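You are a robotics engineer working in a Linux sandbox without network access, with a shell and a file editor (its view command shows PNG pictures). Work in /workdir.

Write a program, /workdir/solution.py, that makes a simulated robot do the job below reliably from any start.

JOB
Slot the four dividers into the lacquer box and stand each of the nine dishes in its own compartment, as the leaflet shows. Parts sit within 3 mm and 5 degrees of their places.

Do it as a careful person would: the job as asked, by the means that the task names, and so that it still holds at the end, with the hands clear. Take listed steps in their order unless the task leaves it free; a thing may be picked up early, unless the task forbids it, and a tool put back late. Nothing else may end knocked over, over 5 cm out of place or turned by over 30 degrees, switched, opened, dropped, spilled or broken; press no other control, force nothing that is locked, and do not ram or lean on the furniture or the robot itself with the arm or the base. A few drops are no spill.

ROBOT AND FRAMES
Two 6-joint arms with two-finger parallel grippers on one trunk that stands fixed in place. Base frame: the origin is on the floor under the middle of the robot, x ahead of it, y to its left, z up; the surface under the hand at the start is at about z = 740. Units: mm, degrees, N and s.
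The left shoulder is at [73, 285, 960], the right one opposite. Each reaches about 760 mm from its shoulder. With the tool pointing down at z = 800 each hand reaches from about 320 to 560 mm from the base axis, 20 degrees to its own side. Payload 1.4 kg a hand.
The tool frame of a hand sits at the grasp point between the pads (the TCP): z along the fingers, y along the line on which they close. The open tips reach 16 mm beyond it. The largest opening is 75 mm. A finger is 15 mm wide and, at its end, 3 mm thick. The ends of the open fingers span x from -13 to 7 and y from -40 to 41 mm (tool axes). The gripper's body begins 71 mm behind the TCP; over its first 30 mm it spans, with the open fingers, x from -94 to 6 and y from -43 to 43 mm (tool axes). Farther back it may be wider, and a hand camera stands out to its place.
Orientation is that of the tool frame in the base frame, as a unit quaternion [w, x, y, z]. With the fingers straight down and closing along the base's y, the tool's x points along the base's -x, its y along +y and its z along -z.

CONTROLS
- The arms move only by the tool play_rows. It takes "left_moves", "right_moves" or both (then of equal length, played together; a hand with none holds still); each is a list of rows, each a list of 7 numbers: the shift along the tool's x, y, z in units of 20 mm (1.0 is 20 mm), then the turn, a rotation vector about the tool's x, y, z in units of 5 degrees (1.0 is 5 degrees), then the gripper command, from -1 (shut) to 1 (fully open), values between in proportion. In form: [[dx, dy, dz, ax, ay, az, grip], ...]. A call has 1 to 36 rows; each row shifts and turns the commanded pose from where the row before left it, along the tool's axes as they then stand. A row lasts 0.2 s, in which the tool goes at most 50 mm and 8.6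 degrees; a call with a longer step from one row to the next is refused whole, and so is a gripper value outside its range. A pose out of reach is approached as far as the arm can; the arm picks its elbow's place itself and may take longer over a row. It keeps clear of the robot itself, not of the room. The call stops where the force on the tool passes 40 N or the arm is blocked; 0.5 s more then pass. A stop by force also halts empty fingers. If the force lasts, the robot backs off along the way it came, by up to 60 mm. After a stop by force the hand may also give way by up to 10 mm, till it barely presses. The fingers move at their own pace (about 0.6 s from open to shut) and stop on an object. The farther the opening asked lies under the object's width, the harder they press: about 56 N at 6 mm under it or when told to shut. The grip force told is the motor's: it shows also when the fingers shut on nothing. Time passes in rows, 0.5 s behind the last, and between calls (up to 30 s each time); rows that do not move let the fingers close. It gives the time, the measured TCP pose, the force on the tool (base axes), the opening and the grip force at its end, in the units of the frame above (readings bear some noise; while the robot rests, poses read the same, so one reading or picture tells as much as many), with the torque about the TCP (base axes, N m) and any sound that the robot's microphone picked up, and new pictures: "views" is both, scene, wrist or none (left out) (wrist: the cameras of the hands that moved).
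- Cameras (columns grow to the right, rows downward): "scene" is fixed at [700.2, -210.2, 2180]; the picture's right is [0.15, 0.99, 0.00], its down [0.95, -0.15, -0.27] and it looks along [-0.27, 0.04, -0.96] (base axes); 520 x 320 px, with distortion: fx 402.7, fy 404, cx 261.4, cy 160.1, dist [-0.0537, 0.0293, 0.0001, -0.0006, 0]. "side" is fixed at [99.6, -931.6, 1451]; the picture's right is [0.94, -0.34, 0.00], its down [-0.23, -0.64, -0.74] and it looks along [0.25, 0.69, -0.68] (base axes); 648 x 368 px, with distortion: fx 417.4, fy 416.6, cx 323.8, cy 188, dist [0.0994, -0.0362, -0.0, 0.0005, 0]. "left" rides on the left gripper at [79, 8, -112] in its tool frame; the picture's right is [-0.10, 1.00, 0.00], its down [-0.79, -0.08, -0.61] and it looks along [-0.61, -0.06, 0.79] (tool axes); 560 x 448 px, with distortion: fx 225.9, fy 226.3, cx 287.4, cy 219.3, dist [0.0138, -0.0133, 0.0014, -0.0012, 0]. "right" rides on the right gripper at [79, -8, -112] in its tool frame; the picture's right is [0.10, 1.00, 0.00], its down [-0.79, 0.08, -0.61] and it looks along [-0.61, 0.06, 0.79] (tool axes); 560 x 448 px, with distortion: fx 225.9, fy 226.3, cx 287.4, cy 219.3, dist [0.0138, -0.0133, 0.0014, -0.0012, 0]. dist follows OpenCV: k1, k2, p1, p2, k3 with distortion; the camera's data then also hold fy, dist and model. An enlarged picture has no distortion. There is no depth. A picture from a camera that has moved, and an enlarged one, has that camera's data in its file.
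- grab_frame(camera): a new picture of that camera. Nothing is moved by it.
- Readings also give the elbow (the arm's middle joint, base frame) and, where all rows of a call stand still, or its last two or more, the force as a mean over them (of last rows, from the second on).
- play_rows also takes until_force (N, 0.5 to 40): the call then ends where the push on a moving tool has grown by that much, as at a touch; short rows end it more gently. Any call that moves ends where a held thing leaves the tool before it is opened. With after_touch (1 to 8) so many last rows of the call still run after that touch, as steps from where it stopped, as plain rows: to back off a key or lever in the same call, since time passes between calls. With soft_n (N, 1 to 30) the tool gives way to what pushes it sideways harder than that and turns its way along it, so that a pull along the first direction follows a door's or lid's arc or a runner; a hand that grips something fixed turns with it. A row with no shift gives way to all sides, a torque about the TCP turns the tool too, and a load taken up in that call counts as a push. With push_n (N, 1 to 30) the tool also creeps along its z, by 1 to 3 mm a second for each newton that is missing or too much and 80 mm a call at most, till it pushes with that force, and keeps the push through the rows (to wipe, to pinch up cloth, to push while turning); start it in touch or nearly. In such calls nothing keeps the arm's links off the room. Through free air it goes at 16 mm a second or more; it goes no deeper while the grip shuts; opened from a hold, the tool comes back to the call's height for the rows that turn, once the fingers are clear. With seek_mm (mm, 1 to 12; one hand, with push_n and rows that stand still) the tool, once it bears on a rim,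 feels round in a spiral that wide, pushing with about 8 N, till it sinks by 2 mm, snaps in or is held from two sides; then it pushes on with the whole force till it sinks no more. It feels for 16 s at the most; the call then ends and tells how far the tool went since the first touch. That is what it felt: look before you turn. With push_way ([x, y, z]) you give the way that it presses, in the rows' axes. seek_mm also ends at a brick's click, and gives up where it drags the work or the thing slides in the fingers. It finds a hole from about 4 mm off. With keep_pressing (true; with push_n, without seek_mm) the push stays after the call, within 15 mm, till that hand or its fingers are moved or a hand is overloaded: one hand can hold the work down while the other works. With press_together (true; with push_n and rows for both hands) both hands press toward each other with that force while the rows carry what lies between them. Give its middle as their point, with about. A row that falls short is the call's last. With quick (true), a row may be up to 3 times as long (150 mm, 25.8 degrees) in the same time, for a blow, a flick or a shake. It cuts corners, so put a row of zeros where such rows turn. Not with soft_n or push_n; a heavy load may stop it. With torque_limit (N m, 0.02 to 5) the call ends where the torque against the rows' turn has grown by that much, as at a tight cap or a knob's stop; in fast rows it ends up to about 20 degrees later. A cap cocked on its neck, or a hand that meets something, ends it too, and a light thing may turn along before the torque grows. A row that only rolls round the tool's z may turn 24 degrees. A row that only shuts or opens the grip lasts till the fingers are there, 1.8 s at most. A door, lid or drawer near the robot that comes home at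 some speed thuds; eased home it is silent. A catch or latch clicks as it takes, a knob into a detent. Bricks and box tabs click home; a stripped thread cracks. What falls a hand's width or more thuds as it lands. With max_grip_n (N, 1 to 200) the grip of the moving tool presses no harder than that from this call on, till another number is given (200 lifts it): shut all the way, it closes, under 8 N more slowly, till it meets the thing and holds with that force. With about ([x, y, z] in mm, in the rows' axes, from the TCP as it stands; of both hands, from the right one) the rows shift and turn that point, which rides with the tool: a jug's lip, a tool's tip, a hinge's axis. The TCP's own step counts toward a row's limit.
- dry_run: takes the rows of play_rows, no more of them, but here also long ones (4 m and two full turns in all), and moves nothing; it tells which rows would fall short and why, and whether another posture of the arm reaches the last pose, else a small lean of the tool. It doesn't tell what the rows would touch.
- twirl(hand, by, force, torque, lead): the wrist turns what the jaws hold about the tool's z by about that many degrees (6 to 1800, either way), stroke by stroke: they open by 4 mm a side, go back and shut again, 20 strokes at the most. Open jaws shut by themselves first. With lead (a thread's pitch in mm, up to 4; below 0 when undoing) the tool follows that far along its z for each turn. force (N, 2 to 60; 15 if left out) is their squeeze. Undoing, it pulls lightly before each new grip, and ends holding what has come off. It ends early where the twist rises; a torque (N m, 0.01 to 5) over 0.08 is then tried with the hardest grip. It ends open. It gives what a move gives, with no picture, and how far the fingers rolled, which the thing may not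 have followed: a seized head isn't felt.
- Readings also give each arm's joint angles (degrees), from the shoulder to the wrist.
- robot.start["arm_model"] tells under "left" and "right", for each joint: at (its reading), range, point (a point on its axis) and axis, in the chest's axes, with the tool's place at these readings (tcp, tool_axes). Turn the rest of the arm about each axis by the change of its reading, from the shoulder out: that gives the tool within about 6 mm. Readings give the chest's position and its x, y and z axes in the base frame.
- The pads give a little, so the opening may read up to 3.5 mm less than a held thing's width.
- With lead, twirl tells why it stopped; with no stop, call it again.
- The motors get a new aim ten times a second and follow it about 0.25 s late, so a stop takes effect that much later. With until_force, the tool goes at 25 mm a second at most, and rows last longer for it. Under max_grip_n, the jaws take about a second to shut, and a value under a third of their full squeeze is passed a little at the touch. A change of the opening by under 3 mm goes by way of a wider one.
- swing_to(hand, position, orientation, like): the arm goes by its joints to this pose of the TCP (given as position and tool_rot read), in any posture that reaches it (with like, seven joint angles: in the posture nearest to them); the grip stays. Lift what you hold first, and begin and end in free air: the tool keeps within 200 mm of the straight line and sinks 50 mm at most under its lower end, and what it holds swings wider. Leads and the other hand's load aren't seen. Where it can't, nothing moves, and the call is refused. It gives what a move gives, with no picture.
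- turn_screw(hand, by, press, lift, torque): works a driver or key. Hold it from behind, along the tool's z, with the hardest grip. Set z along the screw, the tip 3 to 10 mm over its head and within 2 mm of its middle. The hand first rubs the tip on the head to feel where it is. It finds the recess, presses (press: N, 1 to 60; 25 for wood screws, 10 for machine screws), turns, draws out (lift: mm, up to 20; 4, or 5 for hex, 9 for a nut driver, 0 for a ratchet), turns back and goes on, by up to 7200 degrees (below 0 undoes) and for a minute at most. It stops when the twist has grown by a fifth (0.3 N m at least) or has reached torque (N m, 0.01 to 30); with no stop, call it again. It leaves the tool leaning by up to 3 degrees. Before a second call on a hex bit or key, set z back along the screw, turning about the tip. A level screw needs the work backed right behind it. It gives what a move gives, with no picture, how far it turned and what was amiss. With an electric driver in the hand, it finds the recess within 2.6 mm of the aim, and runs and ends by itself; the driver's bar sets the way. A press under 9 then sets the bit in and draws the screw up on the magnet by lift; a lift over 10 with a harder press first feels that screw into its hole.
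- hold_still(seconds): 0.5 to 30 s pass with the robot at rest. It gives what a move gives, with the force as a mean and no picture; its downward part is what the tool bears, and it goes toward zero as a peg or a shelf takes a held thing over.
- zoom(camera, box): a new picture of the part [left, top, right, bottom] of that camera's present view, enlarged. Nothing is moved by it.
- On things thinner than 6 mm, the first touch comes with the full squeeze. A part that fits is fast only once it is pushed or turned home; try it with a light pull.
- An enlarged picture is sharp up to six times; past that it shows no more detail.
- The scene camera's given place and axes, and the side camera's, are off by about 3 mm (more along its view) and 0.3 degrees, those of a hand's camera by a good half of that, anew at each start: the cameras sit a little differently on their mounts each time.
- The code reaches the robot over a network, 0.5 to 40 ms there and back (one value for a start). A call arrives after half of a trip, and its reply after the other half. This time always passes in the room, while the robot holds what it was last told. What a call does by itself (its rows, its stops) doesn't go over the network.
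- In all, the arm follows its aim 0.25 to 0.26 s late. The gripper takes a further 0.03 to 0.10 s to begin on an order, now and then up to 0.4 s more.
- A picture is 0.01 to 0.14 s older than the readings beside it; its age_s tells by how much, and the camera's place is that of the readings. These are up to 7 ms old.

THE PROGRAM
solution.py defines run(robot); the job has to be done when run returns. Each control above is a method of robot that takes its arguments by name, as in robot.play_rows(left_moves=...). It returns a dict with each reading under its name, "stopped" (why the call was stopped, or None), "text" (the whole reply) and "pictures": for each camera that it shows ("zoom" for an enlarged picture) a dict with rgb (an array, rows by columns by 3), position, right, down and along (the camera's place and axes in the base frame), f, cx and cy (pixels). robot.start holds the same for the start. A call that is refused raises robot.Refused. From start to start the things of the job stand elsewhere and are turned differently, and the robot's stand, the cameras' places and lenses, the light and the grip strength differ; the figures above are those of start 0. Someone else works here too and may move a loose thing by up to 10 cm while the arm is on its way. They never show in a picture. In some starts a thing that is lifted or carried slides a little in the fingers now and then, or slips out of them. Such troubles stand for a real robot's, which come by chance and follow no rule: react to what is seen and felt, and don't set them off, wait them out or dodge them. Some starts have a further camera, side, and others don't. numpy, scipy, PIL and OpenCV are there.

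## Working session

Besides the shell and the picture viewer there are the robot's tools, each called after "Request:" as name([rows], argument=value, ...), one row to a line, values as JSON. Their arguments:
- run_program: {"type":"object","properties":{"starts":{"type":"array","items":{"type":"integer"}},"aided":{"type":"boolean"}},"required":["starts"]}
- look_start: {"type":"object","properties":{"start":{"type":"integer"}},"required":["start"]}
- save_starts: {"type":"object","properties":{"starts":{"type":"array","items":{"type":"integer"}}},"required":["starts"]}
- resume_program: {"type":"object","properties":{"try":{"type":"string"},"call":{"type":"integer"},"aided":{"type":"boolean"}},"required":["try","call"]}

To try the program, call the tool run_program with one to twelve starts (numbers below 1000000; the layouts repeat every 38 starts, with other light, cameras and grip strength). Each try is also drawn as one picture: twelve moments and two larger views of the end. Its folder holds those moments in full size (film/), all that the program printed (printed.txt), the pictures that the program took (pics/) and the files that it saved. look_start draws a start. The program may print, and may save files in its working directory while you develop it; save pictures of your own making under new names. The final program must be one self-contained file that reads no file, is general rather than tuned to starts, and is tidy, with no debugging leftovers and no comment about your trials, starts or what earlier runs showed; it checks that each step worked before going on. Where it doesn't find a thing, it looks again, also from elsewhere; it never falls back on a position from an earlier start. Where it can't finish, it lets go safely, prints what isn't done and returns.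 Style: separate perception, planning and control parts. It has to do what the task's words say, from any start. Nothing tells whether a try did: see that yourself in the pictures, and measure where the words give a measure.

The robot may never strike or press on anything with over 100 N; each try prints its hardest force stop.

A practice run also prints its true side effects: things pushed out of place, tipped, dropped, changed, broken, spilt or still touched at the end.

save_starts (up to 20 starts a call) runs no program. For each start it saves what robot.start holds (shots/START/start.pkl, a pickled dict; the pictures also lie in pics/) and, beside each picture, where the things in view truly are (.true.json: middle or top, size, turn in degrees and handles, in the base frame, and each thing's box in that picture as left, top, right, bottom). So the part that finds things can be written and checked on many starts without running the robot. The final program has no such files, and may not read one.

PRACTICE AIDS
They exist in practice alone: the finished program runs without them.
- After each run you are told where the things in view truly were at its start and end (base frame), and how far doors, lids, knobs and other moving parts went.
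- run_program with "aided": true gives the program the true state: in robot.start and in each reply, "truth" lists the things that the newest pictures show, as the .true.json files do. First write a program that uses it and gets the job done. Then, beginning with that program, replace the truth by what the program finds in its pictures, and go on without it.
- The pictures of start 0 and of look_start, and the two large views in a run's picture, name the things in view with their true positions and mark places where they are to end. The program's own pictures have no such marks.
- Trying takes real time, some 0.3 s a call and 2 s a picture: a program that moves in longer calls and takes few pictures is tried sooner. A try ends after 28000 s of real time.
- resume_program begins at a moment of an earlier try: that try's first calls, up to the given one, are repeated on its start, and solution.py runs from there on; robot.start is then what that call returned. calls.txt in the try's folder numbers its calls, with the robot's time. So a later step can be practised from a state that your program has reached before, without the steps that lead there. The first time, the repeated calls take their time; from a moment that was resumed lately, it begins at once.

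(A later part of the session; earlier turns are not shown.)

Request:
run_program(starts=[72,49,51,57,63,64,68,74,75,88,104,83], aided=true)

```text
start 72: the program ran to its end; ended at 1768 s after 828 calls; force stops 0; side effects: none; picture: runs/034_start72/film.png
truly, at the start (base frame, mm): lacquer box middle [506.0, -43.0, 755.0], turned 97.0 degrees; plain divider middle [515.0, 260.0, 755.0], turned 0.0 degrees; black divider middle [515.0, 310.0, 755.0], turned 0.0 degrees; plain divider middle [515.0, 160.0, 755.0], turned 0.0 degrees; black divider middle [515.0, 210.0, 755.0], turned 0.0 degrees; black bean dish middle [501.0, -520.0, 760.0], turned 141.0 degrees; egg roll dish middle [615.0, -296.0, 764.0], turned -40.0 degrees; kelp roll dish middle [520.0, -376.0, 764.0], turned 115.0 degrees; fish cake dish middle [753.0, -517.0, 760.0], turned -84.0 degrees; prawn dish middle [330.0, -236.0, 762.0], turned -156.0 degrees; chestnut dish middle [716.0, -403.0, 760.0], turned 166.0 degrees; lotus root dish middle [362.0, -489.0, 760.0], turned 17.0 degrees; salmon roe dish middle [515.0, -243.0, 764.0], turned 169.0 degrees; carrot dish middle [330.0, -367.0, 762.0], turned 117.0 degrees; divider tray middle [515.0, 235.0, 746.0], turned -90.0 degrees; serving tray middle [515.0, -325.0, 746.0], turned -90.0 degrees
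truly, at the end (base frame, mm): lacquer box middle [506.0, -42.0, 755.0], turned 97.0 degrees; plain divider middle [545.0, -38.0, 758.0], turned -83.0 degrees; black divider middle [510.0, -82.0, 758.0], turned 7.0 degrees; plain divider middle [467.0, -47.0, 758.0], turned -83.0 degrees; black divider middle [502.0, -3.0, 758.0], turned 7.0 degrees; black bean dish middle [576.0, 46.0, 767.0], turned -149.0 degrees; egg roll dish middle [585.0, -34.0, 767.0], turned 12.0 degrees; kelp roll dish middle [594.0, -111.0, 767.0], turned 165.0 degrees; fish cake dish middle [758.0, -519.0, 760.0], turned -92.0 degrees; prawn dish middle [505.0, -43.0, 767.0], turned -114.0 degrees; chestnut dish middle [515.0, -119.0, 767.0], turned -53.0 degrees; lotus root dish middle [419.0, 27.0, 767.0], turned -175.0 degrees; salmon roe dish middle [428.0, -51.0, 767.0], turned -139.0 degrees; carrot dish middle [437.0, -130.0, 767.0], turned -171.0 degrees

start 49: the program ran to its end; ended at 756 s after 423 calls; force stops 0; side effects: none; picture: runs/034_start49/film.png
truly, at the start (base frame, mm): lacquer box middle [376.0, -29.0, 755.0], turned -90.0 degrees; plain divider middle [415.0, 260.0, 755.0], turned 0.0 degrees; black divider middle [415.0, 310.0, 755.0], turned 0.0 degrees; plain divider middle [415.0, 160.0, 755.0], turned 0.0 degrees; black divider middle [415.0, 210.0, 755.0], turned 0.0 degrees; black bean dish middle [544.0, -415.0, 764.0], turned 134.0 degrees; egg roll dish middle [479.0, -238.0, 764.0], turned -11.0 degrees; kelp roll dish middle [508.0, -532.0, 760.0], turned 2.0 degrees; fish cake dish middle [622.0, -304.0, 760.0], turned -152.0 degrees; prawn dish middle [427.0, -414.0, 764.0], turned 139.0 degrees; chestnut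 dish middle [315.0, -228.0, 764.0], turned -134.0 degrees; lotus root dish middle [304.0, -422.0, 764.0], turned -102.0 degrees; salmon roe dish middle [550.0, -13.0, 760.0], turned -155.0 degrees; carrot dish middle [415.0, -325.0, 764.0], turned -154.0 degrees; serving tray middle [415.0, -325.0, 746.0], turned -90.0 degrees; divider tray middle [415.0, 235.0, 746.0], turned -90.0 degrees
truly, at the end (base frame, mm): lacquer box middle [376.0, -29.0, 755.0], turned -90.0 degrees; plain divider middle [415.0, -29.0, 758.0], turned -90.0 degrees; black divider middle [375.0, 10.0, 758.0], turned 0.0 degrees; plain divider middle [336.0, -29.0, 758.0], turned -90.0 degrees; black divider middle [376.0, -69.0, 758.0], turned 0.0 degrees; black bean dish middle [455.0, 49.0, 767.0], turned -157.0 degrees; egg roll dish middle [455.0, -29.0, 767.0], turned 28.0 degrees; kelp roll dish middle [455.0, -108.0, 767.0], turned 83.0 degrees; fish cake dish middle [376.0, 50.0, 767.0], turned -142.0 degrees; prawn dish middle [376.0, -30.0, 767.0], turned -162.0 degrees; chestnut dish middle [376.0, -108.0, 767.0], turned -27.0 degrees; lotus root dish middle [297.0, 50.0, 767.0], turned -13.0 degrees; salmon roe dish middle [297.0, -29.0, 767.0], turned -136.0 degrees; carrot dish middle [296.0, -109.0, 767.0], turned -95.0 degrees; divider tray middle [415.0, 235.0, 746.0], turned -90.0 degrees; serving tray middle [415.0, -325.0, 746.0], turned -90.0 degrees

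start 51: the program ran to its end; ended at 737 s after 388 calls; force stops 0; side effects: none; picture: runs/034_start51/film.png
truly, at the start (base frame, mm): lacquer box middle [363.0, -40.0, 755.0], turned -90.0 degrees; plain divider middle [420.0, 269.0, 755.0], turned -1.0 degrees; black divider middle [421.0, 319.0, 755.0], turned -1.0 degrees; plain divider middle [419.0, 169.0, 755.0], turned -1.0 degrees; black divider middle [420.0, 219.0, 755.0], turned -1.0 degrees; black bean dish middle [415.0, -407.0, 764.0], turned -90.0 degrees; egg roll dish middle [544.0, -148.0, 760.0], turned -71.0 degrees; kelp roll dish middle [291.0, -342.0, 764.0], turned 15.0 degrees; fish cake dish middle [515.0, -255.0, 764.0], turned -156.0 degrees; prawn dish middle [285.0, -238.0, 764.0], turned -32.0 degrees; chestnut dish middle [497.0, -517.0, 760.0], turned 3.0 degrees; lotus root dish middle [326.0, -422.0, 764.0], turned 67.0 degrees; salmon roe dish middle [408.0, -328.0, 764.0], turned 127.0 degrees; carrot dish middle [540.0, -405.0, 764.0], turned -168.0 degrees; serving tray middle [415.0, -325.0, 746.0], turned -90.0 degrees; divider tray middle [420.0, 244.0, 746.0], turned -91.0 degrees
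truly, at the end (base frame, mm): lacquer box middle [363.0, -40.0, 755.0], turned -90.0 degrees; plain divider middle [402.0, -40.0, 758.0], turned -90.0 degrees; black divider middle [363.0, -79.0, 758.0], turned 0.0 degrees; plain divider middle [323.0, -40.0, 758.0], turned -90.0 degrees; black divider middle [363.0, 0.0, 758.0], turned 0.0 degrees; black bean dish middle [441.0, 41.0, 767.0], turned 0.0 degrees; egg roll dish middle [442.0, -40.0, 767.0], turned 50.0 degrees; kelp roll dish middle [441.0, -119.0, 767.0], turned 94.0 degrees; fish cake dish middle [363.0, 39.0, 767.0], turned -107.0 degrees; prawn dish middle [363.0, -39.0, 767.0], turned -23.0 degrees; chestnut dish middle [364.0, -119.0, 767.0], turned 82.0 degrees; lotus root dish middle [283.0, 40.0, 767.0], turned 137.0 degrees; salmon roe dish middle [283.0, -41.0, 767.0], turned 177.0 degrees; carrot dish middle [284.0, -119.0, 767.0], turned -98.0 degrees; divider tray middle [420.0, 244.0, 746.0], turned -91.0 degrees

start 57: the program ran to its end; ended at 967 s after 548 calls; force stops 0; side effects: none; picture: runs/034_start57/film.png
truly, at the start (base frame, mm): lacquer box middle [399.0, -31.0, 755.0], turned -90.0 degrees; plain divider middle [465.0, 260.0, 755.0], turned 0.0 degrees; black divider middle [465.0, 310.0, 755.0], turned 0.0 degrees; plain divider middle [465.0, 160.0, 755.0], turned 0.0 degrees; black divider middle [465.0, 210.0, 755.0], turned 0.0 degrees; black bean dish middle [465.0, -407.0, 764.0], turned -90.0 degrees; egg roll dish middle [589.0, -323.0, 764.0], turned 94.0 degrees; kelp roll dish middle [343.0, -357.0, 764.0], turned 43.0 degrees; fish cake dish middle [565.0, -407.0, 764.0], turned 21.0 degrees; prawn dish middle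 [325.0, -526.0, 760.0], turned -26.0 degrees; chestnut dish middle [380.0, -275.0, 764.0], turned 0.0 degrees; lotus root dish middle [537.0, -562.0, 760.0], turned 19.0 degrees; salmon roe dish middle [508.0, -231.0, 764.0], turned 155.0 degrees; carrot dish middle [587.0, -16.0, 760.0], turned -74.0 degrees; serving tray middle [465.0, -325.0, 746.0], turned -90.0 degrees; divider tray middle [465.0, 235.0, 746.0], turned -90.0 degrees
truly, at the end (base frame, mm): lacquer box middle [399.0, -31.0, 755.0], turned -90.0 degrees; plain divider middle [438.0, -31.0, 758.0], turned -90.0 degrees; black divider middle [399.0, -70.0, 758.0], turned 0.0 degrees; plain divider middle [360.0, -31.0, 758.0], turned -90.0 degrees; black divider middle [399.0, 8.0, 758.0], turned 0.0 degrees; black bean dish middle [477.0, 50.0, 767.0], turned -50.0 degrees; egg roll dish middle [478.0, -32.0, 767.0], turned 143.0 degrees; kelp roll dish middle [479.0, -111.0, 767.0], turned 33.0 degrees; fish cake dish middle [400.0, 48.0, 767.0], turned 177.0 degrees; prawn dish middle [400.0, -31.0, 767.0], turned 73.0 degrees; chestnut dish middle [400.0, -111.0, 767.0], turned -21.0 degrees; lotus root dish middle [320.0, 47.0, 767.0], turned 98.0 degrees; salmon roe dish middle [320.0, -32.0, 767.0], turned -156.0 degrees; carrot dish middle [321.0, -111.0, 767.0], turned -93.0 degrees; divider tray middle [465.0, 235.0, 746.0], turned -90.0 degrees

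start 63: the program ran to its end; ended at 785 s after 433 calls; force stops 0; side effects: none; picture: runs/034_start63/film.png
truly, at the start (base frame, mm): lacquer box middle [405.0, 9.0, 755.0], turned -91.0 degrees; plain divider middle [463.0, 322.0, 755.0], turned -5.0 degrees; black divider middle [467.0, 372.0, 755.0], turned -5.0 degrees; plain divider middle [455.0, 223.0, 755.0], turned -5.0 degrees; black divider middle [459.0, 273.0, 755.0], turned -5.0 degrees; black bean dish middle [528.0, -512.0, 760.0], turned 54.0 degrees; egg roll dish middle [671.0, -302.0, 760.0], turned -38.0 degrees; kelp roll dish middle [378.0, -362.0, 764.0], turned 149.0 degrees; fish cake dish middle [601.0, -49.0, 760.0], turned -63.0 degrees; prawn dish middle [469.0, -371.0, 764.0], turned -130.0 degrees; chestnut dish middle [555.0, -324.0, 764.0], turned 162.0 degrees; lotus root dish middle [280.0, -265.0, 762.0], turned -6.0 degrees; salmon roe dish middle [626.0, -461.0, 760.0], turned 164.0 degrees; carrot dish middle [504.0, -199.0, 764.0], turned -103.0 degrees; serving tray middle [465.0, -275.0, 746.0], turned -90.0 degrees; divider tray middle [461.0, 297.0, 746.0], turned -95.0 degrees
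truly, at the end (base frame, mm): lacquer box middle [405.0, 9.0, 755.0], turned -91.0 degrees; plain divider middle [365.0, 10.0, 758.0], turned -91.0 degrees; black divider middle [405.0, 48.0, 758.0], turned -1.0 degrees; plain divider middle [444.0, 8.0, 758.0], turned -91.0 degrees; black divider middle [404.0, -31.0, 758.0], turned -1.0 degrees; black bean dish middle [484.0, 87.0, 767.0], turned 30.0 degrees; egg roll dish middle [485.0, 8.0, 767.0], turned 12.0 degrees; kelp roll dish middle [482.0, -72.0, 767.0], turned -160.0 degrees; fish cake dish middle [406.0, 88.0, 767.0], turned -43.0 degrees; prawn dish middle [405.0, 9.0, 767.0], turned -79.0 degrees; chestnut dish middle [403.0, -70.0, 767.0], turned -149.0 degrees; lotus root dish middle [329.0, 90.0, 767.0], turned 83.0 degrees; salmon roe dish middle [328.0, 12.0, 767.0], turned -135.0 degrees; carrot dish middle [324.0, -68.0, 767.0], turned -43.0 degrees; divider tray middle [461.0, 298.0, 746.0], turned -95.0 degrees

start 64: the program ran to its end; ended at 902 s after 503 calls; force stops 0; side effects: none; picture: runs/034_start64/film.png
truly, at the start (base frame, mm): lacquer box middle [414.0, 2.0, 755.0], turned -91.0 degrees; plain divider middle [448.0, 322.0, 755.0], turned 1.0 degrees; black divider middle [447.0, 372.0, 755.0], turned 1.0 degrees; plain divider middle [449.0, 222.0, 755.0], turned 1.0 degrees; black divider middle [448.0, 272.0, 755.0], turned 1.0 degrees; black bean dish middle [418.0, -496.0, 760.0], turned 44.0 degrees; egg roll dish middle [534.0, -284.0, 764.0], turned 71.0 degrees; kelp roll dish middle [365.0, -275.0, 764.0], turned -16.0 degrees; fish cake dish middle [591.0, -9.0, 760.0], turned -21.0 degrees; prawn dish middle [280.0, -207.0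, 762.0], turned -137.0 degrees; chestnut dish middle [473.0, -202.0, 764.0], turned 76.0 degrees; lotus root dish middle [386.0, -365.0, 764.0], turned -138.0 degrees; salmon roe dish middle [594.0, -101.0, 760.0], turned -96.0 degrees; carrot dish middle [571.0, -366.0, 764.0], turned -117.0 degrees; serving tray middle [465.0, -275.0, 746.0], turned -90.0 degrees; divider tray middle [448.0, 297.0, 746.0], turned -89.0 degrees
truly, at the end (base frame, mm): lacquer box middle [414.0, 2.0, 755.0], turned -91.0 degrees; plain divider middle [374.0, 2.0, 758.0], turned -91.0 degrees; black divider middle [413.0, -38.0, 758.0], turned -1.0 degrees; plain divider middle [453.0, 1.0, 758.0], turned -91.0 degrees; black divider middle [414.0, 41.0, 758.0], turned -1.0 degrees; black bean dish middle [495.0, 79.0, 767.0], turned 114.0 degrees; egg roll dish middle [492.0, 0.0, 767.0], turned 112.0 degrees; kelp roll dish middle [491.0, -79.0, 767.0], turned 34.0 degrees; fish cake dish middle [415.0, 80.0, 767.0], turned -1.0 degrees; prawn dish middle [415.0, 2.0, 767.0], turned -138.0 degrees; chestnut dish middle [412.0, -77.0, 767.0], turned 116.0 degrees; lotus root dish middle [335.0, 82.0, 767.0], turned 62.0 degrees; salmon roe dish middle [335.0, 4.0, 767.0], turned -77.0 degrees; carrot dish middle [332.0, -77.0, 767.0], turned -67.0 degrees; divider tray middle [448.0, 297.0, 746.0], turned -89.0 degrees

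start 68: the program ran to its end; ended at 849 s after 463 calls; force stops 0; side effects: none; picture: runs/034_start68/film.png
truly, at the start (base frame, mm): lacquer box middle [412.0, 0.0, 755.0], turned -87.0 degrees; plain divider middle [456.0, 322.0, 755.0], turned 2.0 degrees; black divider middle [454.0, 372.0, 755.0], turned 2.0 degrees; plain divider middle [459.0, 222.0, 755.0], turned 2.0 degrees; black divider middle [457.0, 272.0, 755.0], turned 2.0 degrees; black bean dish middle [453.0, -476.0, 760.0], turned -4.0 degrees; egg roll dish middle [591.0, -55.0, 760.0], turned 61.0 degrees; kelp roll dish middle [418.0, -320.0, 764.0], turned -38.0 degrees; fish cake dish middle [319.0, -474.0, 760.0], turned -130.0 degrees; prawn dish middle [365.0, -193.0, 764.0], turned 58.0 degrees; chestnut dish middle [534.0, -464.0, 760.0], turned 118.0 degrees; lotus root dish middle [582.0, -250.0, 764.0], turned 43.0 degrees; salmon roe dish middle [541.0, -359.0, 764.0], turned 14.0 degrees; carrot dish middle [492.0, -221.0, 764.0], turned 31.0 degrees; divider tray middle [456.0, 297.0, 746.0], turned -88.0 degrees; serving tray middle [465.0, -275.0, 746.0], turned -90.0 degrees
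truly, at the end (base frame, mm): lacquer box middle [411.0, 0.0, 755.0], turned -87.0 degrees; plain divider middle [451.0, 2.0, 758.0], turned -87.0 degrees; black divider middle [409.0, 39.0, 758.0], turned 3.0 degrees; plain divider middle [372.0, -3.0, 758.0], turned -87.0 degrees; black divider middle [413.0, -39.0, 758.0], turned 3.0 degrees; black bean dish middle [484.0, 83.0, 767.0], turned -23.0 degrees; egg roll dish middle [491.0, 4.0, 767.0], turned 92.0 degrees; kelp roll dish middle [495.0, -75.0, 767.0], turned 10.0 degrees; fish cake dish middle [407.0, 78.0, 767.0], turned -49.0 degrees; prawn dish middle [412.0, 0.0, 767.0], turned 88.0 degrees; chestnut dish middle [416.0, -79.0, 767.0], turned 89.0 degrees; lotus root dish middle [329.0, 75.0, 767.0], turned 93.0 degrees; salmon roe dish middle [333.0, -5.0, 767.0], turned 75.0 degrees; carrot dish middle [337.0, -84.0, 767.0], turned 74.0 degrees; divider tray middle [456.0, 297.0, 746.0], turned -88.0 degrees

start 74: the program ran to its end; ended at 833 s after 453 calls; force stops 0; side effects: none; picture: runs/034_start74/film.png
truly, at the start (base frame, mm): lacquer box middle [405.0, -32.0, 755.0], turned 179.0 degrees; plain divider middle [465.0, 260.0, 755.0], turned 0.0 degrees; black divider middle [465.0, 310.0, 755.0], turned 0.0 degrees; plain divider middle [465.0, 160.0, 755.0], turned 0.0 degrees; black divider middle [465.0, 210.0, 755.0], turned 0.0 degrees; black bean dish middle [367.0, -506.0, 760.0], turned 60.0 degrees; egg roll dish middle [596.0, 47.0, 760.0], turned -29.0 degrees; kelp roll dish middle [668.0, -443.0, 760.0], turned -31.0 degrees; fish cake dish middle [751.0, -324.0, 760.0], turned 3.0 degrees; prawn dish middle [492.0, -326.0, 764.0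], turned -169.0 degrees; chestnut dish middle [565.0, -325.0, 764.0], turned 95.0 degrees; lotus root dish middle [280.0, -413.0, 762.0], turned 122.0 degrees; salmon roe dish middle [489.0, -247.0, 764.0], turned 90.0 degrees; carrot dish middle [379.0, -356.0, 764.0], turned 116.0 degrees; divider tray middle [465.0, 235.0, 746.0], turned -90.0 degrees; serving tray middle [465.0, -325.0, 746.0], turned -90.0 degrees
truly, at the end (base frame, mm): lacquer box middle [405.0, -32.0, 755.0], turned 179.0 degrees; plain divider middle [444.0, -33.0, 758.0], turned -91.0 degrees; black divider middle [404.0, -71.0, 758.0], turned -1.0 degrees; plain divider middle [365.0, -31.0, 758.0], turned -91.0 degrees; black divider middle [406.0, 8.0, 758.0], turned -1.0 degrees; black bean dish middle [486.0, 47.0, 767.0], turned 131.0 degrees; egg roll dish middle [484.0, -34.0, 767.0], turned -49.0 degrees; kelp roll dish middle [483.0, -112.0, 767.0], turned 19.0 degrees; fish cake dish middle [407.0, 47.0, 767.0], turned 32.0 degrees; prawn dish middle [406.0, -32.0, 767.0], turned -131.0 degrees; chestnut dish middle [404.0, -112.0, 767.0], turned 144.0 degrees; lotus root dish middle [329.0, 48.0, 767.0], turned -138.0 degrees; salmon roe dish middle [326.0, -30.0, 767.0], turned 130.0 degrees; carrot dish middle [324.0, -110.0, 767.0], turned 174.0 degrees; divider tray middle [465.0, 235.0, 746.0], turned -90.0 degrees

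start 75: the program ran to its end; ended at 681 s after 361 calls; force stops 0; side effects: none; picture: runs/034_start75/film.png
truly, at the start (base frame, mm): lacquer box middle [412.0, -1.0, 755.0], turned -89.0 degrees; plain divider middle [462.0, 313.0, 755.0], turned -3.0 degrees; black divider middle [464.0, 363.0, 755.0], turned -3.0 degrees; plain divider middle [457.0, 214.0, 755.0], turned -3.0 degrees; black divider middle [459.0, 264.0, 755.0], turned -3.0 degrees; black bean dish middle [343.0, -356.0, 764.0], turned -75.0 degrees; egg roll dish middle [555.0, -246.0, 764.0], turned -42.0 degrees; kelp roll dish middle [365.0, -275.0, 764.0], turned -16.0 degrees; fish cake dish middle [596.0, -354.0, 764.0], turned 49.0 degrees; prawn dish middle [365.0, -193.0, 764.0], turned 58.0 degrees; chestnut dish middle [457.0, -200.0, 764.0], turned -129.0 degrees; lotus root dish middle [480.0, -466.0, 760.0], turned 149.0 degrees; salmon roe dish middle [697.0, -255.0, 760.0], turned 63.0 degrees; carrot dish middle [380.0, -466.0, 760.0], turned 93.0 degrees; divider tray middle [460.0, 289.0, 746.0], turned -93.0 degrees; serving tray middle [465.0, -275.0, 746.0], turned -90.0 degrees
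truly, at the end (base frame, mm): lacquer box middle [411.0, -1.0, 755.0], turned -89.0 degrees; plain divider middle [372.0, -2.0, 758.0], turned -89.0 degrees; black divider middle [410.0, 38.0, 758.0], turned 1.0 degrees; plain divider middle [451.0, -1.0, 758.0], turned -89.0 degrees; black divider middle [412.0, -41.0, 758.0], turned 1.0 degrees; black bean dish middle [490.0, 79.0, 767.0], turned 35.0 degrees; egg roll dish middle [491.0, 0.0, 767.0], turned -1.0 degrees; kelp roll dish middle [493.0, -80.0, 767.0], turned 35.0 degrees; fish cake dish middle [411.0, 77.0, 767.0], turned 109.0 degrees; prawn dish middle [412.0, -1.0, 767.0], turned 88.0 degrees; chestnut dish middle [413.0, -81.0, 767.0], turned -87.0 degrees; lotus root dish middle [332.0, 75.0, 767.0], turned -141.0 degrees; salmon roe dish middle [334.0, -2.0, 767.0], turned 82.0 degrees; carrot dish middle [335.0, -83.0, 767.0], turned 173.0 degrees; divider tray middle [461.0, 289.0, 746.0], turned -93.0 degrees

start 88: the program ran to its end; ended at 838 s after 455 calls; force stops 0; side effects: none; picture: runs/034_start88/film.png
truly, at the start (base frame, mm): lacquer box middle [446.0, -6.0, 755.0], turned -91.0 degrees; plain divider middle [515.0, 310.0, 755.0], turned 0.0 degrees; black divider middle [515.0, 360.0, 755.0], turned 0.0 degrees; plain divider middle [515.0, 210.0, 755.0], turned 0.0 degrees; black divider middle [515.0, 260.0, 755.0], turned 0.0 degrees; black bean dish middle [571.0, -478.0, 760.0], turned -38.0 degrees; egg roll dish middle [428.0, -196.0, 764.0], turned -23.0 degrees; kelp roll dish middle [383.0, -280.0, 764.0], turned 99.0 degrees; fish cake dish middle [801.0, -270.0, 760.0], turned -99.0 degrees; prawn dish middle [523.0,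 -372.0, 764.0], turned 43.0 degrees; chestnut dish middle [550.0, -285.0, 764.0], turned 125.0 degrees; lotus root dish middle [428.0, -363.0, 764.0], turned -112.0 degrees; salmon roe dish middle [515.0, -193.0, 764.0], turned 169.0 degrees; carrot dish middle [636.0, -2.0, 760.0], turned -89.0 degrees; serving tray middle [515.0, -275.0, 746.0], turned -90.0 degrees; divider tray middle [515.0, 285.0, 746.0], turned -90.0 degrees
truly, at the end (base frame, mm): lacquer box middle [446.0, -6.0, 755.0], turned -91.0 degrees; plain divider middle [407.0, -5.0, 758.0], turned -91.0 degrees; black divider middle [447.0, 33.0, 758.0], turned -1.0 degrees; plain divider middle [486.0, -7.0, 758.0], turned -91.0 degrees; black divider middle [445.0, -46.0, 758.0], turned -1.0 degrees; black bean dish middle [526.0, 72.0, 767.0], turned 23.0 degrees; egg roll dish middle [525.0, -8.0, 767.0], turned -2.0 degrees; kelp roll dish middle [524.0, -85.0, 767.0], turned 139.0 degrees; fish cake dish middle [449.0, 73.0, 767.0], turned -61.0 degrees; prawn dish middle [447.0, -6.0, 767.0], turned 102.0 degrees; chestnut dish middle [445.0, -86.0, 767.0], turned 164.0 degrees; lotus root dish middle [369.0, 73.0, 767.0], turned -52.0 degrees; salmon roe dish middle [367.0, -5.0, 767.0], turned -161.0 degrees; carrot dish middle [365.0, -84.0, 767.0], turned -80.0 degrees

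start 104: the program ran to its end; ended at 841 s after 460 calls; force stops 0; side effects: none; picture: runs/034_start104/film.png
truly, at the start (base frame, mm): lacquer box middle [404.0, -47.0, 755.0], turned -92.0 degrees; plain divider middle [461.0, 265.0, 755.0], turned 3.0 degrees; black divider middle [458.0, 315.0, 755.0], turned 3.0 degrees; plain divider middle [466.0, 166.0, 755.0], turned 3.0 degrees; black divider middle [463.0, 215.0, 755.0], turned 3.0 degrees; black bean dish middle [793.0, -356.0, 760.0], turned -21.0 degrees; egg roll dish middle [577.0, -54.0, 760.0], turned 96.0 degrees; kelp roll dish middle [552.0, -546.0, 760.0], turned 169.0 degrees; fish cake dish middle [450.0, -522.0, 760.0], turned 16.0 degrees; prawn dish middle [280.0, -284.0, 762.0], turned -64.0 degrees; chestnut dish middle [565.0, -325.0, 764.0], turned 95.0 degrees; lotus root dish middle [418.0, -389.0, 764.0], turned 167.0 degrees; salmon roe dish middle [475.0, -228.0, 764.0], turned -63.0 degrees; carrot dish middle [565.0, -411.0, 764.0], turned 122.0 degrees; divider tray middle [462.0, 240.0, 746.0], turned -87.0 degrees; serving tray middle [465.0, -325.0, 746.0], turned -90.0 degrees
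truly, at the end (base frame, mm): lacquer box middle [404.0, -47.0, 755.0], turned -92.0 degrees; plain divider middle [444.0, -49.0, 758.0], turned -92.0 degrees; black divider middle [405.0, -8.0, 758.0], turned -2.0 degrees; plain divider middle [365.0, -46.0, 758.0], turned -92.0 degrees; black divider middle [403.0, -87.0, 758.0], turned -2.0 degrees; black bean dish middle [485.0, 29.0, 767.0], turned 26.0 degrees; egg roll dish middle [483.0, -50.0, 767.0], turned 116.0 degrees; kelp roll dish middle [480.0, -129.0, 767.0], turned -133.0 degrees; fish cake dish middle [409.0, 32.0, 767.0], turned 87.0 degrees; prawn dish middle [405.0, -46.0, 767.0], turned -62.0 degrees; chestnut dish middle [403.0, -127.0, 767.0], turned 135.0 degrees; lotus root dish middle [328.0, 34.0, 767.0], turned -142.0 degrees; salmon roe dish middle [327.0, -44.0, 767.0], turned -22.0 degrees; carrot dish middle [322.0, -125.0, 767.0], turned 171.0 degrees; divider tray middle [462.0, 241.0, 746.0], turned -87.0 degrees

start 83: the program ran to its end; ended at 2289 s after 1086 calls; force stops 0; side effects: none; picture: runs/034_start83/film.png
truly, at the start (base frame, mm): lacquer box middle [416.0, 3.0, 755.0], turned -88.0 degrees; plain divider middle [454.0, 321.0, 755.0], turned 0.0 degrees; black divider middle [454.0, 371.0, 755.0], turned 0.0 degrees; plain divider middle [455.0, 221.0, 755.0], turned 0.0 degrees; black divider middle [454.0, 271.0, 755.0], turned 0.0 degrees; black bean dish middle [452.0, -322.0, 764.0], turned 3.0 degrees; egg roll dish middle [787.0, -362.0, 760.0], turned -42.0 degrees; kelp roll dish middle [391.0, -210.0, 764.0], turned 16.0 degrees; fish cake dish middle [551.0, -350.0, 764.0], turned 88.0 degrees; prawn dish middle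 [593.0, -108.0, 760.0], turned -22.0 degrees; chestnut dish middle [565.0, -275.0, 764.0], turned 95.0 degrees; lotus root dish middle [374.0, -306.0, 764.0], turned -126.0 degrees; salmon roe dish middle [460.0, -473.0, 760.0], turned 70.0 degrees; carrot dish middle [329.0, -463.0, 760.0], turned 112.0 degrees; serving tray middle [465.0, -275.0, 746.0], turned -90.0 degrees; divider tray middle [454.0, 296.0, 746.0], turned -90.0 degrees
truly, at the end (base frame, mm): lacquer box middle [416.0, 3.0, 755.0], turned -88.0 degrees; plain divider middle [456.0, 4.0, 758.0], turned -88.0 degrees; black divider middle [417.0, -37.0, 758.0], turned 2.0 degrees; plain divider middle [376.0, 1.0, 758.0], turned -88.0 degrees; black divider middle [415.0, 42.0, 758.0], turned 2.0 degrees; black bean dish middle [493.0, 84.0, 767.0], turned 53.0 degrees; egg roll dish middle [497.0, 6.0, 767.0], turned 29.0 degrees; kelp roll dish middle [498.0, -74.0, 767.0], turned 44.0 degrees; fish cake dish middle [414.0, 82.0, 767.0], turned 131.0 degrees; prawn dish middle [416.0, 3.0, 767.0], turned 8.0 degrees; chestnut dish middle [419.0, -76.0, 767.0], turned 144.0 degrees; lotus root dish middle [335.0, 79.0, 767.0], turned -76.0 degrees; salmon roe dish middle [337.0, 1.0, 767.0], turned 142.0 degrees; carrot dish middle [341.0, -79.0, 767.0], turned -169.0 degrees; divider tray middle [454.0, 296.0, 746.0], turned -90.0 degrees
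```

```bash
cd /workdir/dev; python3 ov.py 034 | sed 's/PLAI[0-9]* + PLAI[0-9]* + BLAC[0-9]* + BLAC[0-9]* +/++++/' | cut -c1-1100; n=$(grep -n "FETCH_DISH fish" /workdir/runs/034_start72/printed.txt | head -1 | cut -d: -f1); sed -n "$((n-1)),$((n+32))p" /workdir/runs/034_start72/printed.txt | cut -c1-170; grep "CAL right" /workdir/runs/034_start{72,83,88,104}/printed.txt | cut -c14-120
```

```text
034_start104 ++++ BLAC189 =434.5 BLAC212 =0.6 EGG230 =0.8 KELP248 <c256 right row 9 SLIP [ 555. -550. 828.] 16.6> KELP281 =3.5 KELP302 =1.0 FISH324 =1.6 PRAW345 =1.2 CHES366 =0.7 LOTU385 =0.7 SALM403 =1.2 CARR423 =1.2 All dividers and dishes are in their places.
034_start49 PLAI64 + PLAI96 + BLAC126 - + BLAC171 - + BLAC212 =1.0 EGG231 =0.4 KELP249 =0.5 FISH266 =0.4 PRAW287 =0.8 CHES304 <c306 nosee chestnut dish> CHES333 =0.3 LOTU351 =0.3 SALM369 =0.6 CARR392 =1.0 All dividers and dishes are in their places.
034_start51 PLAI64 + PLAI94 + BLAC123 + BLAC148 - + BLAC186 =1.7 EGG205 =0.3 KELP225 =0.9 FISH243 =0.3 PRAW262 =0.5 CHES280 =1.1 LOTU298 =2.6 LOTU315 =1.1 SALM338 =0.8 CARR358 =0.3 All dividers and dishes are in their places.
034_start57 ++++ BLAC186 =2.5 BLAC206 =2.9 BLAC226 =1.2 EGG247 =1.0 KELP266 =1.1 FISH285 <c306 nosee fish cake dish> <c315 nosee fish cake dish> <c335 nosee fish cake dish> <c363 nosee fish cake dish> FISH390 <c392 nosee fish cake dish> FISH417 =0.8 PRAW435 =1.3 CHES456 =0.8 LOTU474 =0.6 SALM497 =0.7 CARR515 =0.8 All dividers and dishes are in their places.
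034_start63 ++++ BLAC178 =2.9 BLAC199 =4.0 BLAC221 =1.7 EGG242 =1.3 KELP263 =0.4 FISH280 =0.4 PRAW301 =0.7 CHES319 =0.3 LOTU336 =1.6 SALM355 =2.0 CARR375 <c377 nosee carrot dish> CARR404 =0.5 All dividers and dishes are in their places.
034_start64 ++++ BLAC181 =1.2 EGG201 =0.6 KELP219 =0.6 FISH239 =0.5 PRAW261 =2.2 PRAW278 =1.1 CHES299 =0.4 LOTU322 <c324 nosee lotus root dish> LOTU349 <c356 right row 11 SLIP [ 451. -322. 828.] 17.0> LOTU381 =2.5 LOTU399 <c406 right row 10 SLIP [330. 84. 835.] 15.8> LOTU433 =1.2 SALM453 =0.8 CARR473 =1.0 All dividers and dishes are in their places.
034_start68 PLAI63 - + PLAI112 + BLAC141 + BLAC169 + BLAC199 =2.6 BLAC223 =4.4 BLAC246 =1.8 EGG263 =2.4 EGG283 =2.1 EGG305 =0.3 KELP326 =0.4 FISH345 =0.7 PRAW363 =0.6 CHES382 =0.1 LOTU400 =0.8 SALM417 =0.1 CARR434 =0.3 All dividers and dishes are in their places.
034_start72 ++++ BLAC193 =1.0 EGG214 =1.2 KELP234 =0.2 FISH254 FISH256 FISH258 <c265 right arm was stopped: row 1 (row 1: arm is stretched> FISH291 <c293 nosee fish cake dish> FISH319 FISH321 FISH323 <c338 right arm cannot reach there> FISH364 PRAW366 =1.0 CHES389 =2.1 CHES411 =1.6 LOTU432 =2.6 LOTU450 =0.5 SALM472 =1.2 CARR493 =0.2 FISH510 <c531 fingers missed fish cake dish> FISH557 <c559 nosee fish cake dish> FISH585 <c587 nosee fish cake dish> FISH614 FISH616 FISH618 <c631 right arm cannot reach there> FISH657 FISH659 FISH661 <c663 no dish is to be seen within reach> FISH690 FISH692 FISH694 FISH696 <c698 no dish is to be seen within reach> FISH725 FISH727 <c729 nosee fish cake dish> FISH755 FISH757 FISH759 <c769 right arm cannot reach there> FISH795 FISH797 <c799 no dish is to be seen within reach> Not in place: fish cake dish
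034_start74 ++++ BLAC198 =4.9 BLAC218 =1.7 EGG238 =2.3 EGG257 =0.7 KELP279 =1.2 FISH297 =0.8 PRAW316 =1.0 CHES334 =1.7 LOTU352 =2.1 LOTU372 =1.7 SALM387 =0.7 CARR407 =0.9 All dividers and dishes are in their places.
034_start75 ++++ BLAC184 =0.9 EGG203 =0.4 KELP221 =1.2 FISH240 =1.1 PRAW260 =0.7 CHES277 =0.6 LOTU295 =1.3 SALM313 =1.9 CARR330 =1.4 All dividers and dishes are in their places.
034_start83 ++++ BLAC187 =1.1 EGG206 =416.2 EGG241 =1.8 KELP260 =0.7 FISH282 <c298 nosee fish cake dish> <c315 nosee fish cake dish> <c316 nosee fish cake dish> <c333 nosee fish cake dish> <c334 nosee fish cake dish> <c355 right row 8 SLIP [ 434. -361. 774.] 22.6> FISH380 =305.0 FISH394 <c419 nosee fish cake dish> FISH453 =278.0 FISH468 <c488 nosee fish cake dish> <c503 right row 19 SLIP [ 313. -601. 918.] 25.9> FISH527 <c542 right row 13 SLIP [ 371. -309. 840.] 31.0> FISH567 <c573 right row 11 SLIP [ 333. -386. 824.] 15.8> FISH599 =4.5 PRAW615 =0.3 CHES638 =0.3 LOTU656 =0.2 SALM676 =0.9 CARR693 =0.9 FISH710 <c720 fingers missed fish cake dish> <c765 no dish is to be seen within reach> <c807 no dish is to be seen within reach> FISH851 <c851 right arm has no clear way> <c893 no dish is to be seen within reach> <c937 no dish is to be seen within reach> <c979 no dish is to be seen within reach> FISH1034 =3.9 FISH1054 =0.9 All dividers and dishes are in their places.
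034_start88 PLAI64 + ++++ BLAC226 =0.9 EGG247 =2.5 EGG265 =0.7 KELP284 =1.8 FISH303 =346.4 FISH322 =1.2 PRAW346 =1.0 CHES364 =0.9 LOTU384 =0.9 SALM402 =0.4 CARR419 =1.4 All dividers and dishes are in their places.
 PLAN spin 0 right lean 64 cost 43.6 firm 0 yaw -19 at [-9.88  0.   39.2 ] via [ 620. -500.  742.]
FETCH_DISH fish cake c254
   #78 c256 dish 0.85/159 [ 7.15 -5.46 -2.13 -0.36  1.32 -0.  ]
 PLAN spin 0 right lean 65 cost 122.6 firm 0 yaw -19 at [-12.98   0.    41.1 ] via None
 PLAN spin 0 right lean 65 cost 61.4 firm 0 yaw -19 at [-12.98   0.    41.1 ] via [ 620. -500.  742.]
FETCH_DISH fish cake c256
   #79 c258 dish 0.91/158 [ 2.56  0.5  -3.92 -0.25  0.96 -0.  ]
 PLAN spin 0 right lean 65 cost 158.4 firm 0 yaw -19 at [-15.98   0.    41.1 ] via None
 PLAN spin 0 right lean 65 cost 79.3 firm 0 yaw -19 at [-15.98   0.    41.1 ] via [ 620. -500.  742.]
FETCH_DISH fish cake c258
   #80 c260 dish 0.89/159 [ 1.47  1.01  1.7   0.28  0.14 -0.02]
      step [ 0.04  2.83 -0.89 -1.51  0.59  0.09] miss [-1.25  1.16 -1.33  0.15 -0.29  0.33] F [ 4. -2. -1.]
      step [-0.08  3.36  0.78 -4.3  -0.68  0.  ] miss [-2.65 -2.03 -4.04 -0.13 -0.47 -0.36] F [ 4. -1. -1.]
      step [ 0.09 -0.88  0.81 -0.3   0.4   0.09] miss [-2.05  0.32  1.63 -0.01 -0.83  0.13] F [-4.  1.  1.]
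      step [ -0.02   7.3  -15.09   8.41  -0.42  -0.17] miss [ 2.24 -0.75 -0.35 -0.08 -0.22 -0.34] F [ 2. -0. -2.]
TROUBLE c265 the right arm was stopped: row 1 (row 1: the arm is stretched; short by 6.0 mm and 0.0 degrees) [ 747. -517.  819.] 63.4
Setback: the right arm was stopped: row 1 (row 1: the arm is stretched; short by 6.0 mm and 0.0 degrees)
SURVEY #81 c279 box [501.13 -39.48] 6.9 bars 0 + 4 dishes 9 placed 3 leaflet True |egg [-0.1 -1.4] |blac[0.8 0.6] |kelp[ 0.  -0.3]
SEARCH_DISH fish cake c279
EXAMINE fish cake c289
 STRAY #83 fish cake [ 748.82 -513.12  768.  ] (array([ 746.56, -517.97,  762.04]), 0, array([0., 0., 1.])) [753.0, -517.0, 760.0] 0
 PLAN spin 0 right lean 64 cost 79.7 firm 0 yaw -19 at [-6.88  0.   39.2 ] via None
 PLAN spin 0 right lean 64 cost 40.9 firm 0 yaw -19 at [-6.88  0.   39.2 ] via [ 612. -500.  742.]
FETCH_DISH fish cake c291
   #84 c293 dish 0.46/159 [ 8.33  0.87  6.64 -0.02  0.36 -0.  ]
TROUBLE c293 the hand's camera does not show the fish cake dish where it was [ 735. -514.  837.] 63.0
Setback: the hand's camera does not show the fish cake dish where it was
SURVEY #85 c307 box [501.13 -39.48] 6.9 bars 0 + 4 dishes 9 placed 3 leaflet True |egg [-0.1 -1.4] |blac[0.8 0.6] |kelp[ 0.  -0.3]
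SEARCH_DISH fish cake c307
EXAMINE fish cake c317
 STRAY #87 fish cake [ 748.78 -513.2   768.  ] (array([ 746.24, -517.01,  762.05]), 0, array([ 0., -0.,  1.])) [753.0, -517.0, 760.0] 0
 PLAN spin 0 right lean 64 cost 81.6 firm 0 yaw -19 at [-6.88  0.   39.2 ] via None
 PLAN spin 0 right lean 64 cost 42.9 firm 0 yaw -19 at [-6.88  0.   39.2 ] via [ 608. -500.  742.]
FETCH_DISH fish cake c319
/034_start72/printed.txt:CAL right 8 [  0.44   0.83  -1.24  -3.77  -0.74  -1.08 -25.45  -2.52   1.72   0.13
/034_start83/printed.txt:CAL right 8 [ 0.08  0.27  0.8   3.46 -0.46 -4.43 20.07 -8.16 -1.99  0.39  1.06 -0.
/034_start88/printed.txt:CAL right 8 [-0.4  -0.19  0.26  2.35 -1.13 -1.14  1.59  4.83 -3.63 -1.12  0.19  0.
/034_start104/printed.txt:CAL right 8 [-0.75  0.01 -0.19 -0.68  0.61  0.23  0.92 -0.7  -3.5  -0.75  0.21 -0
```

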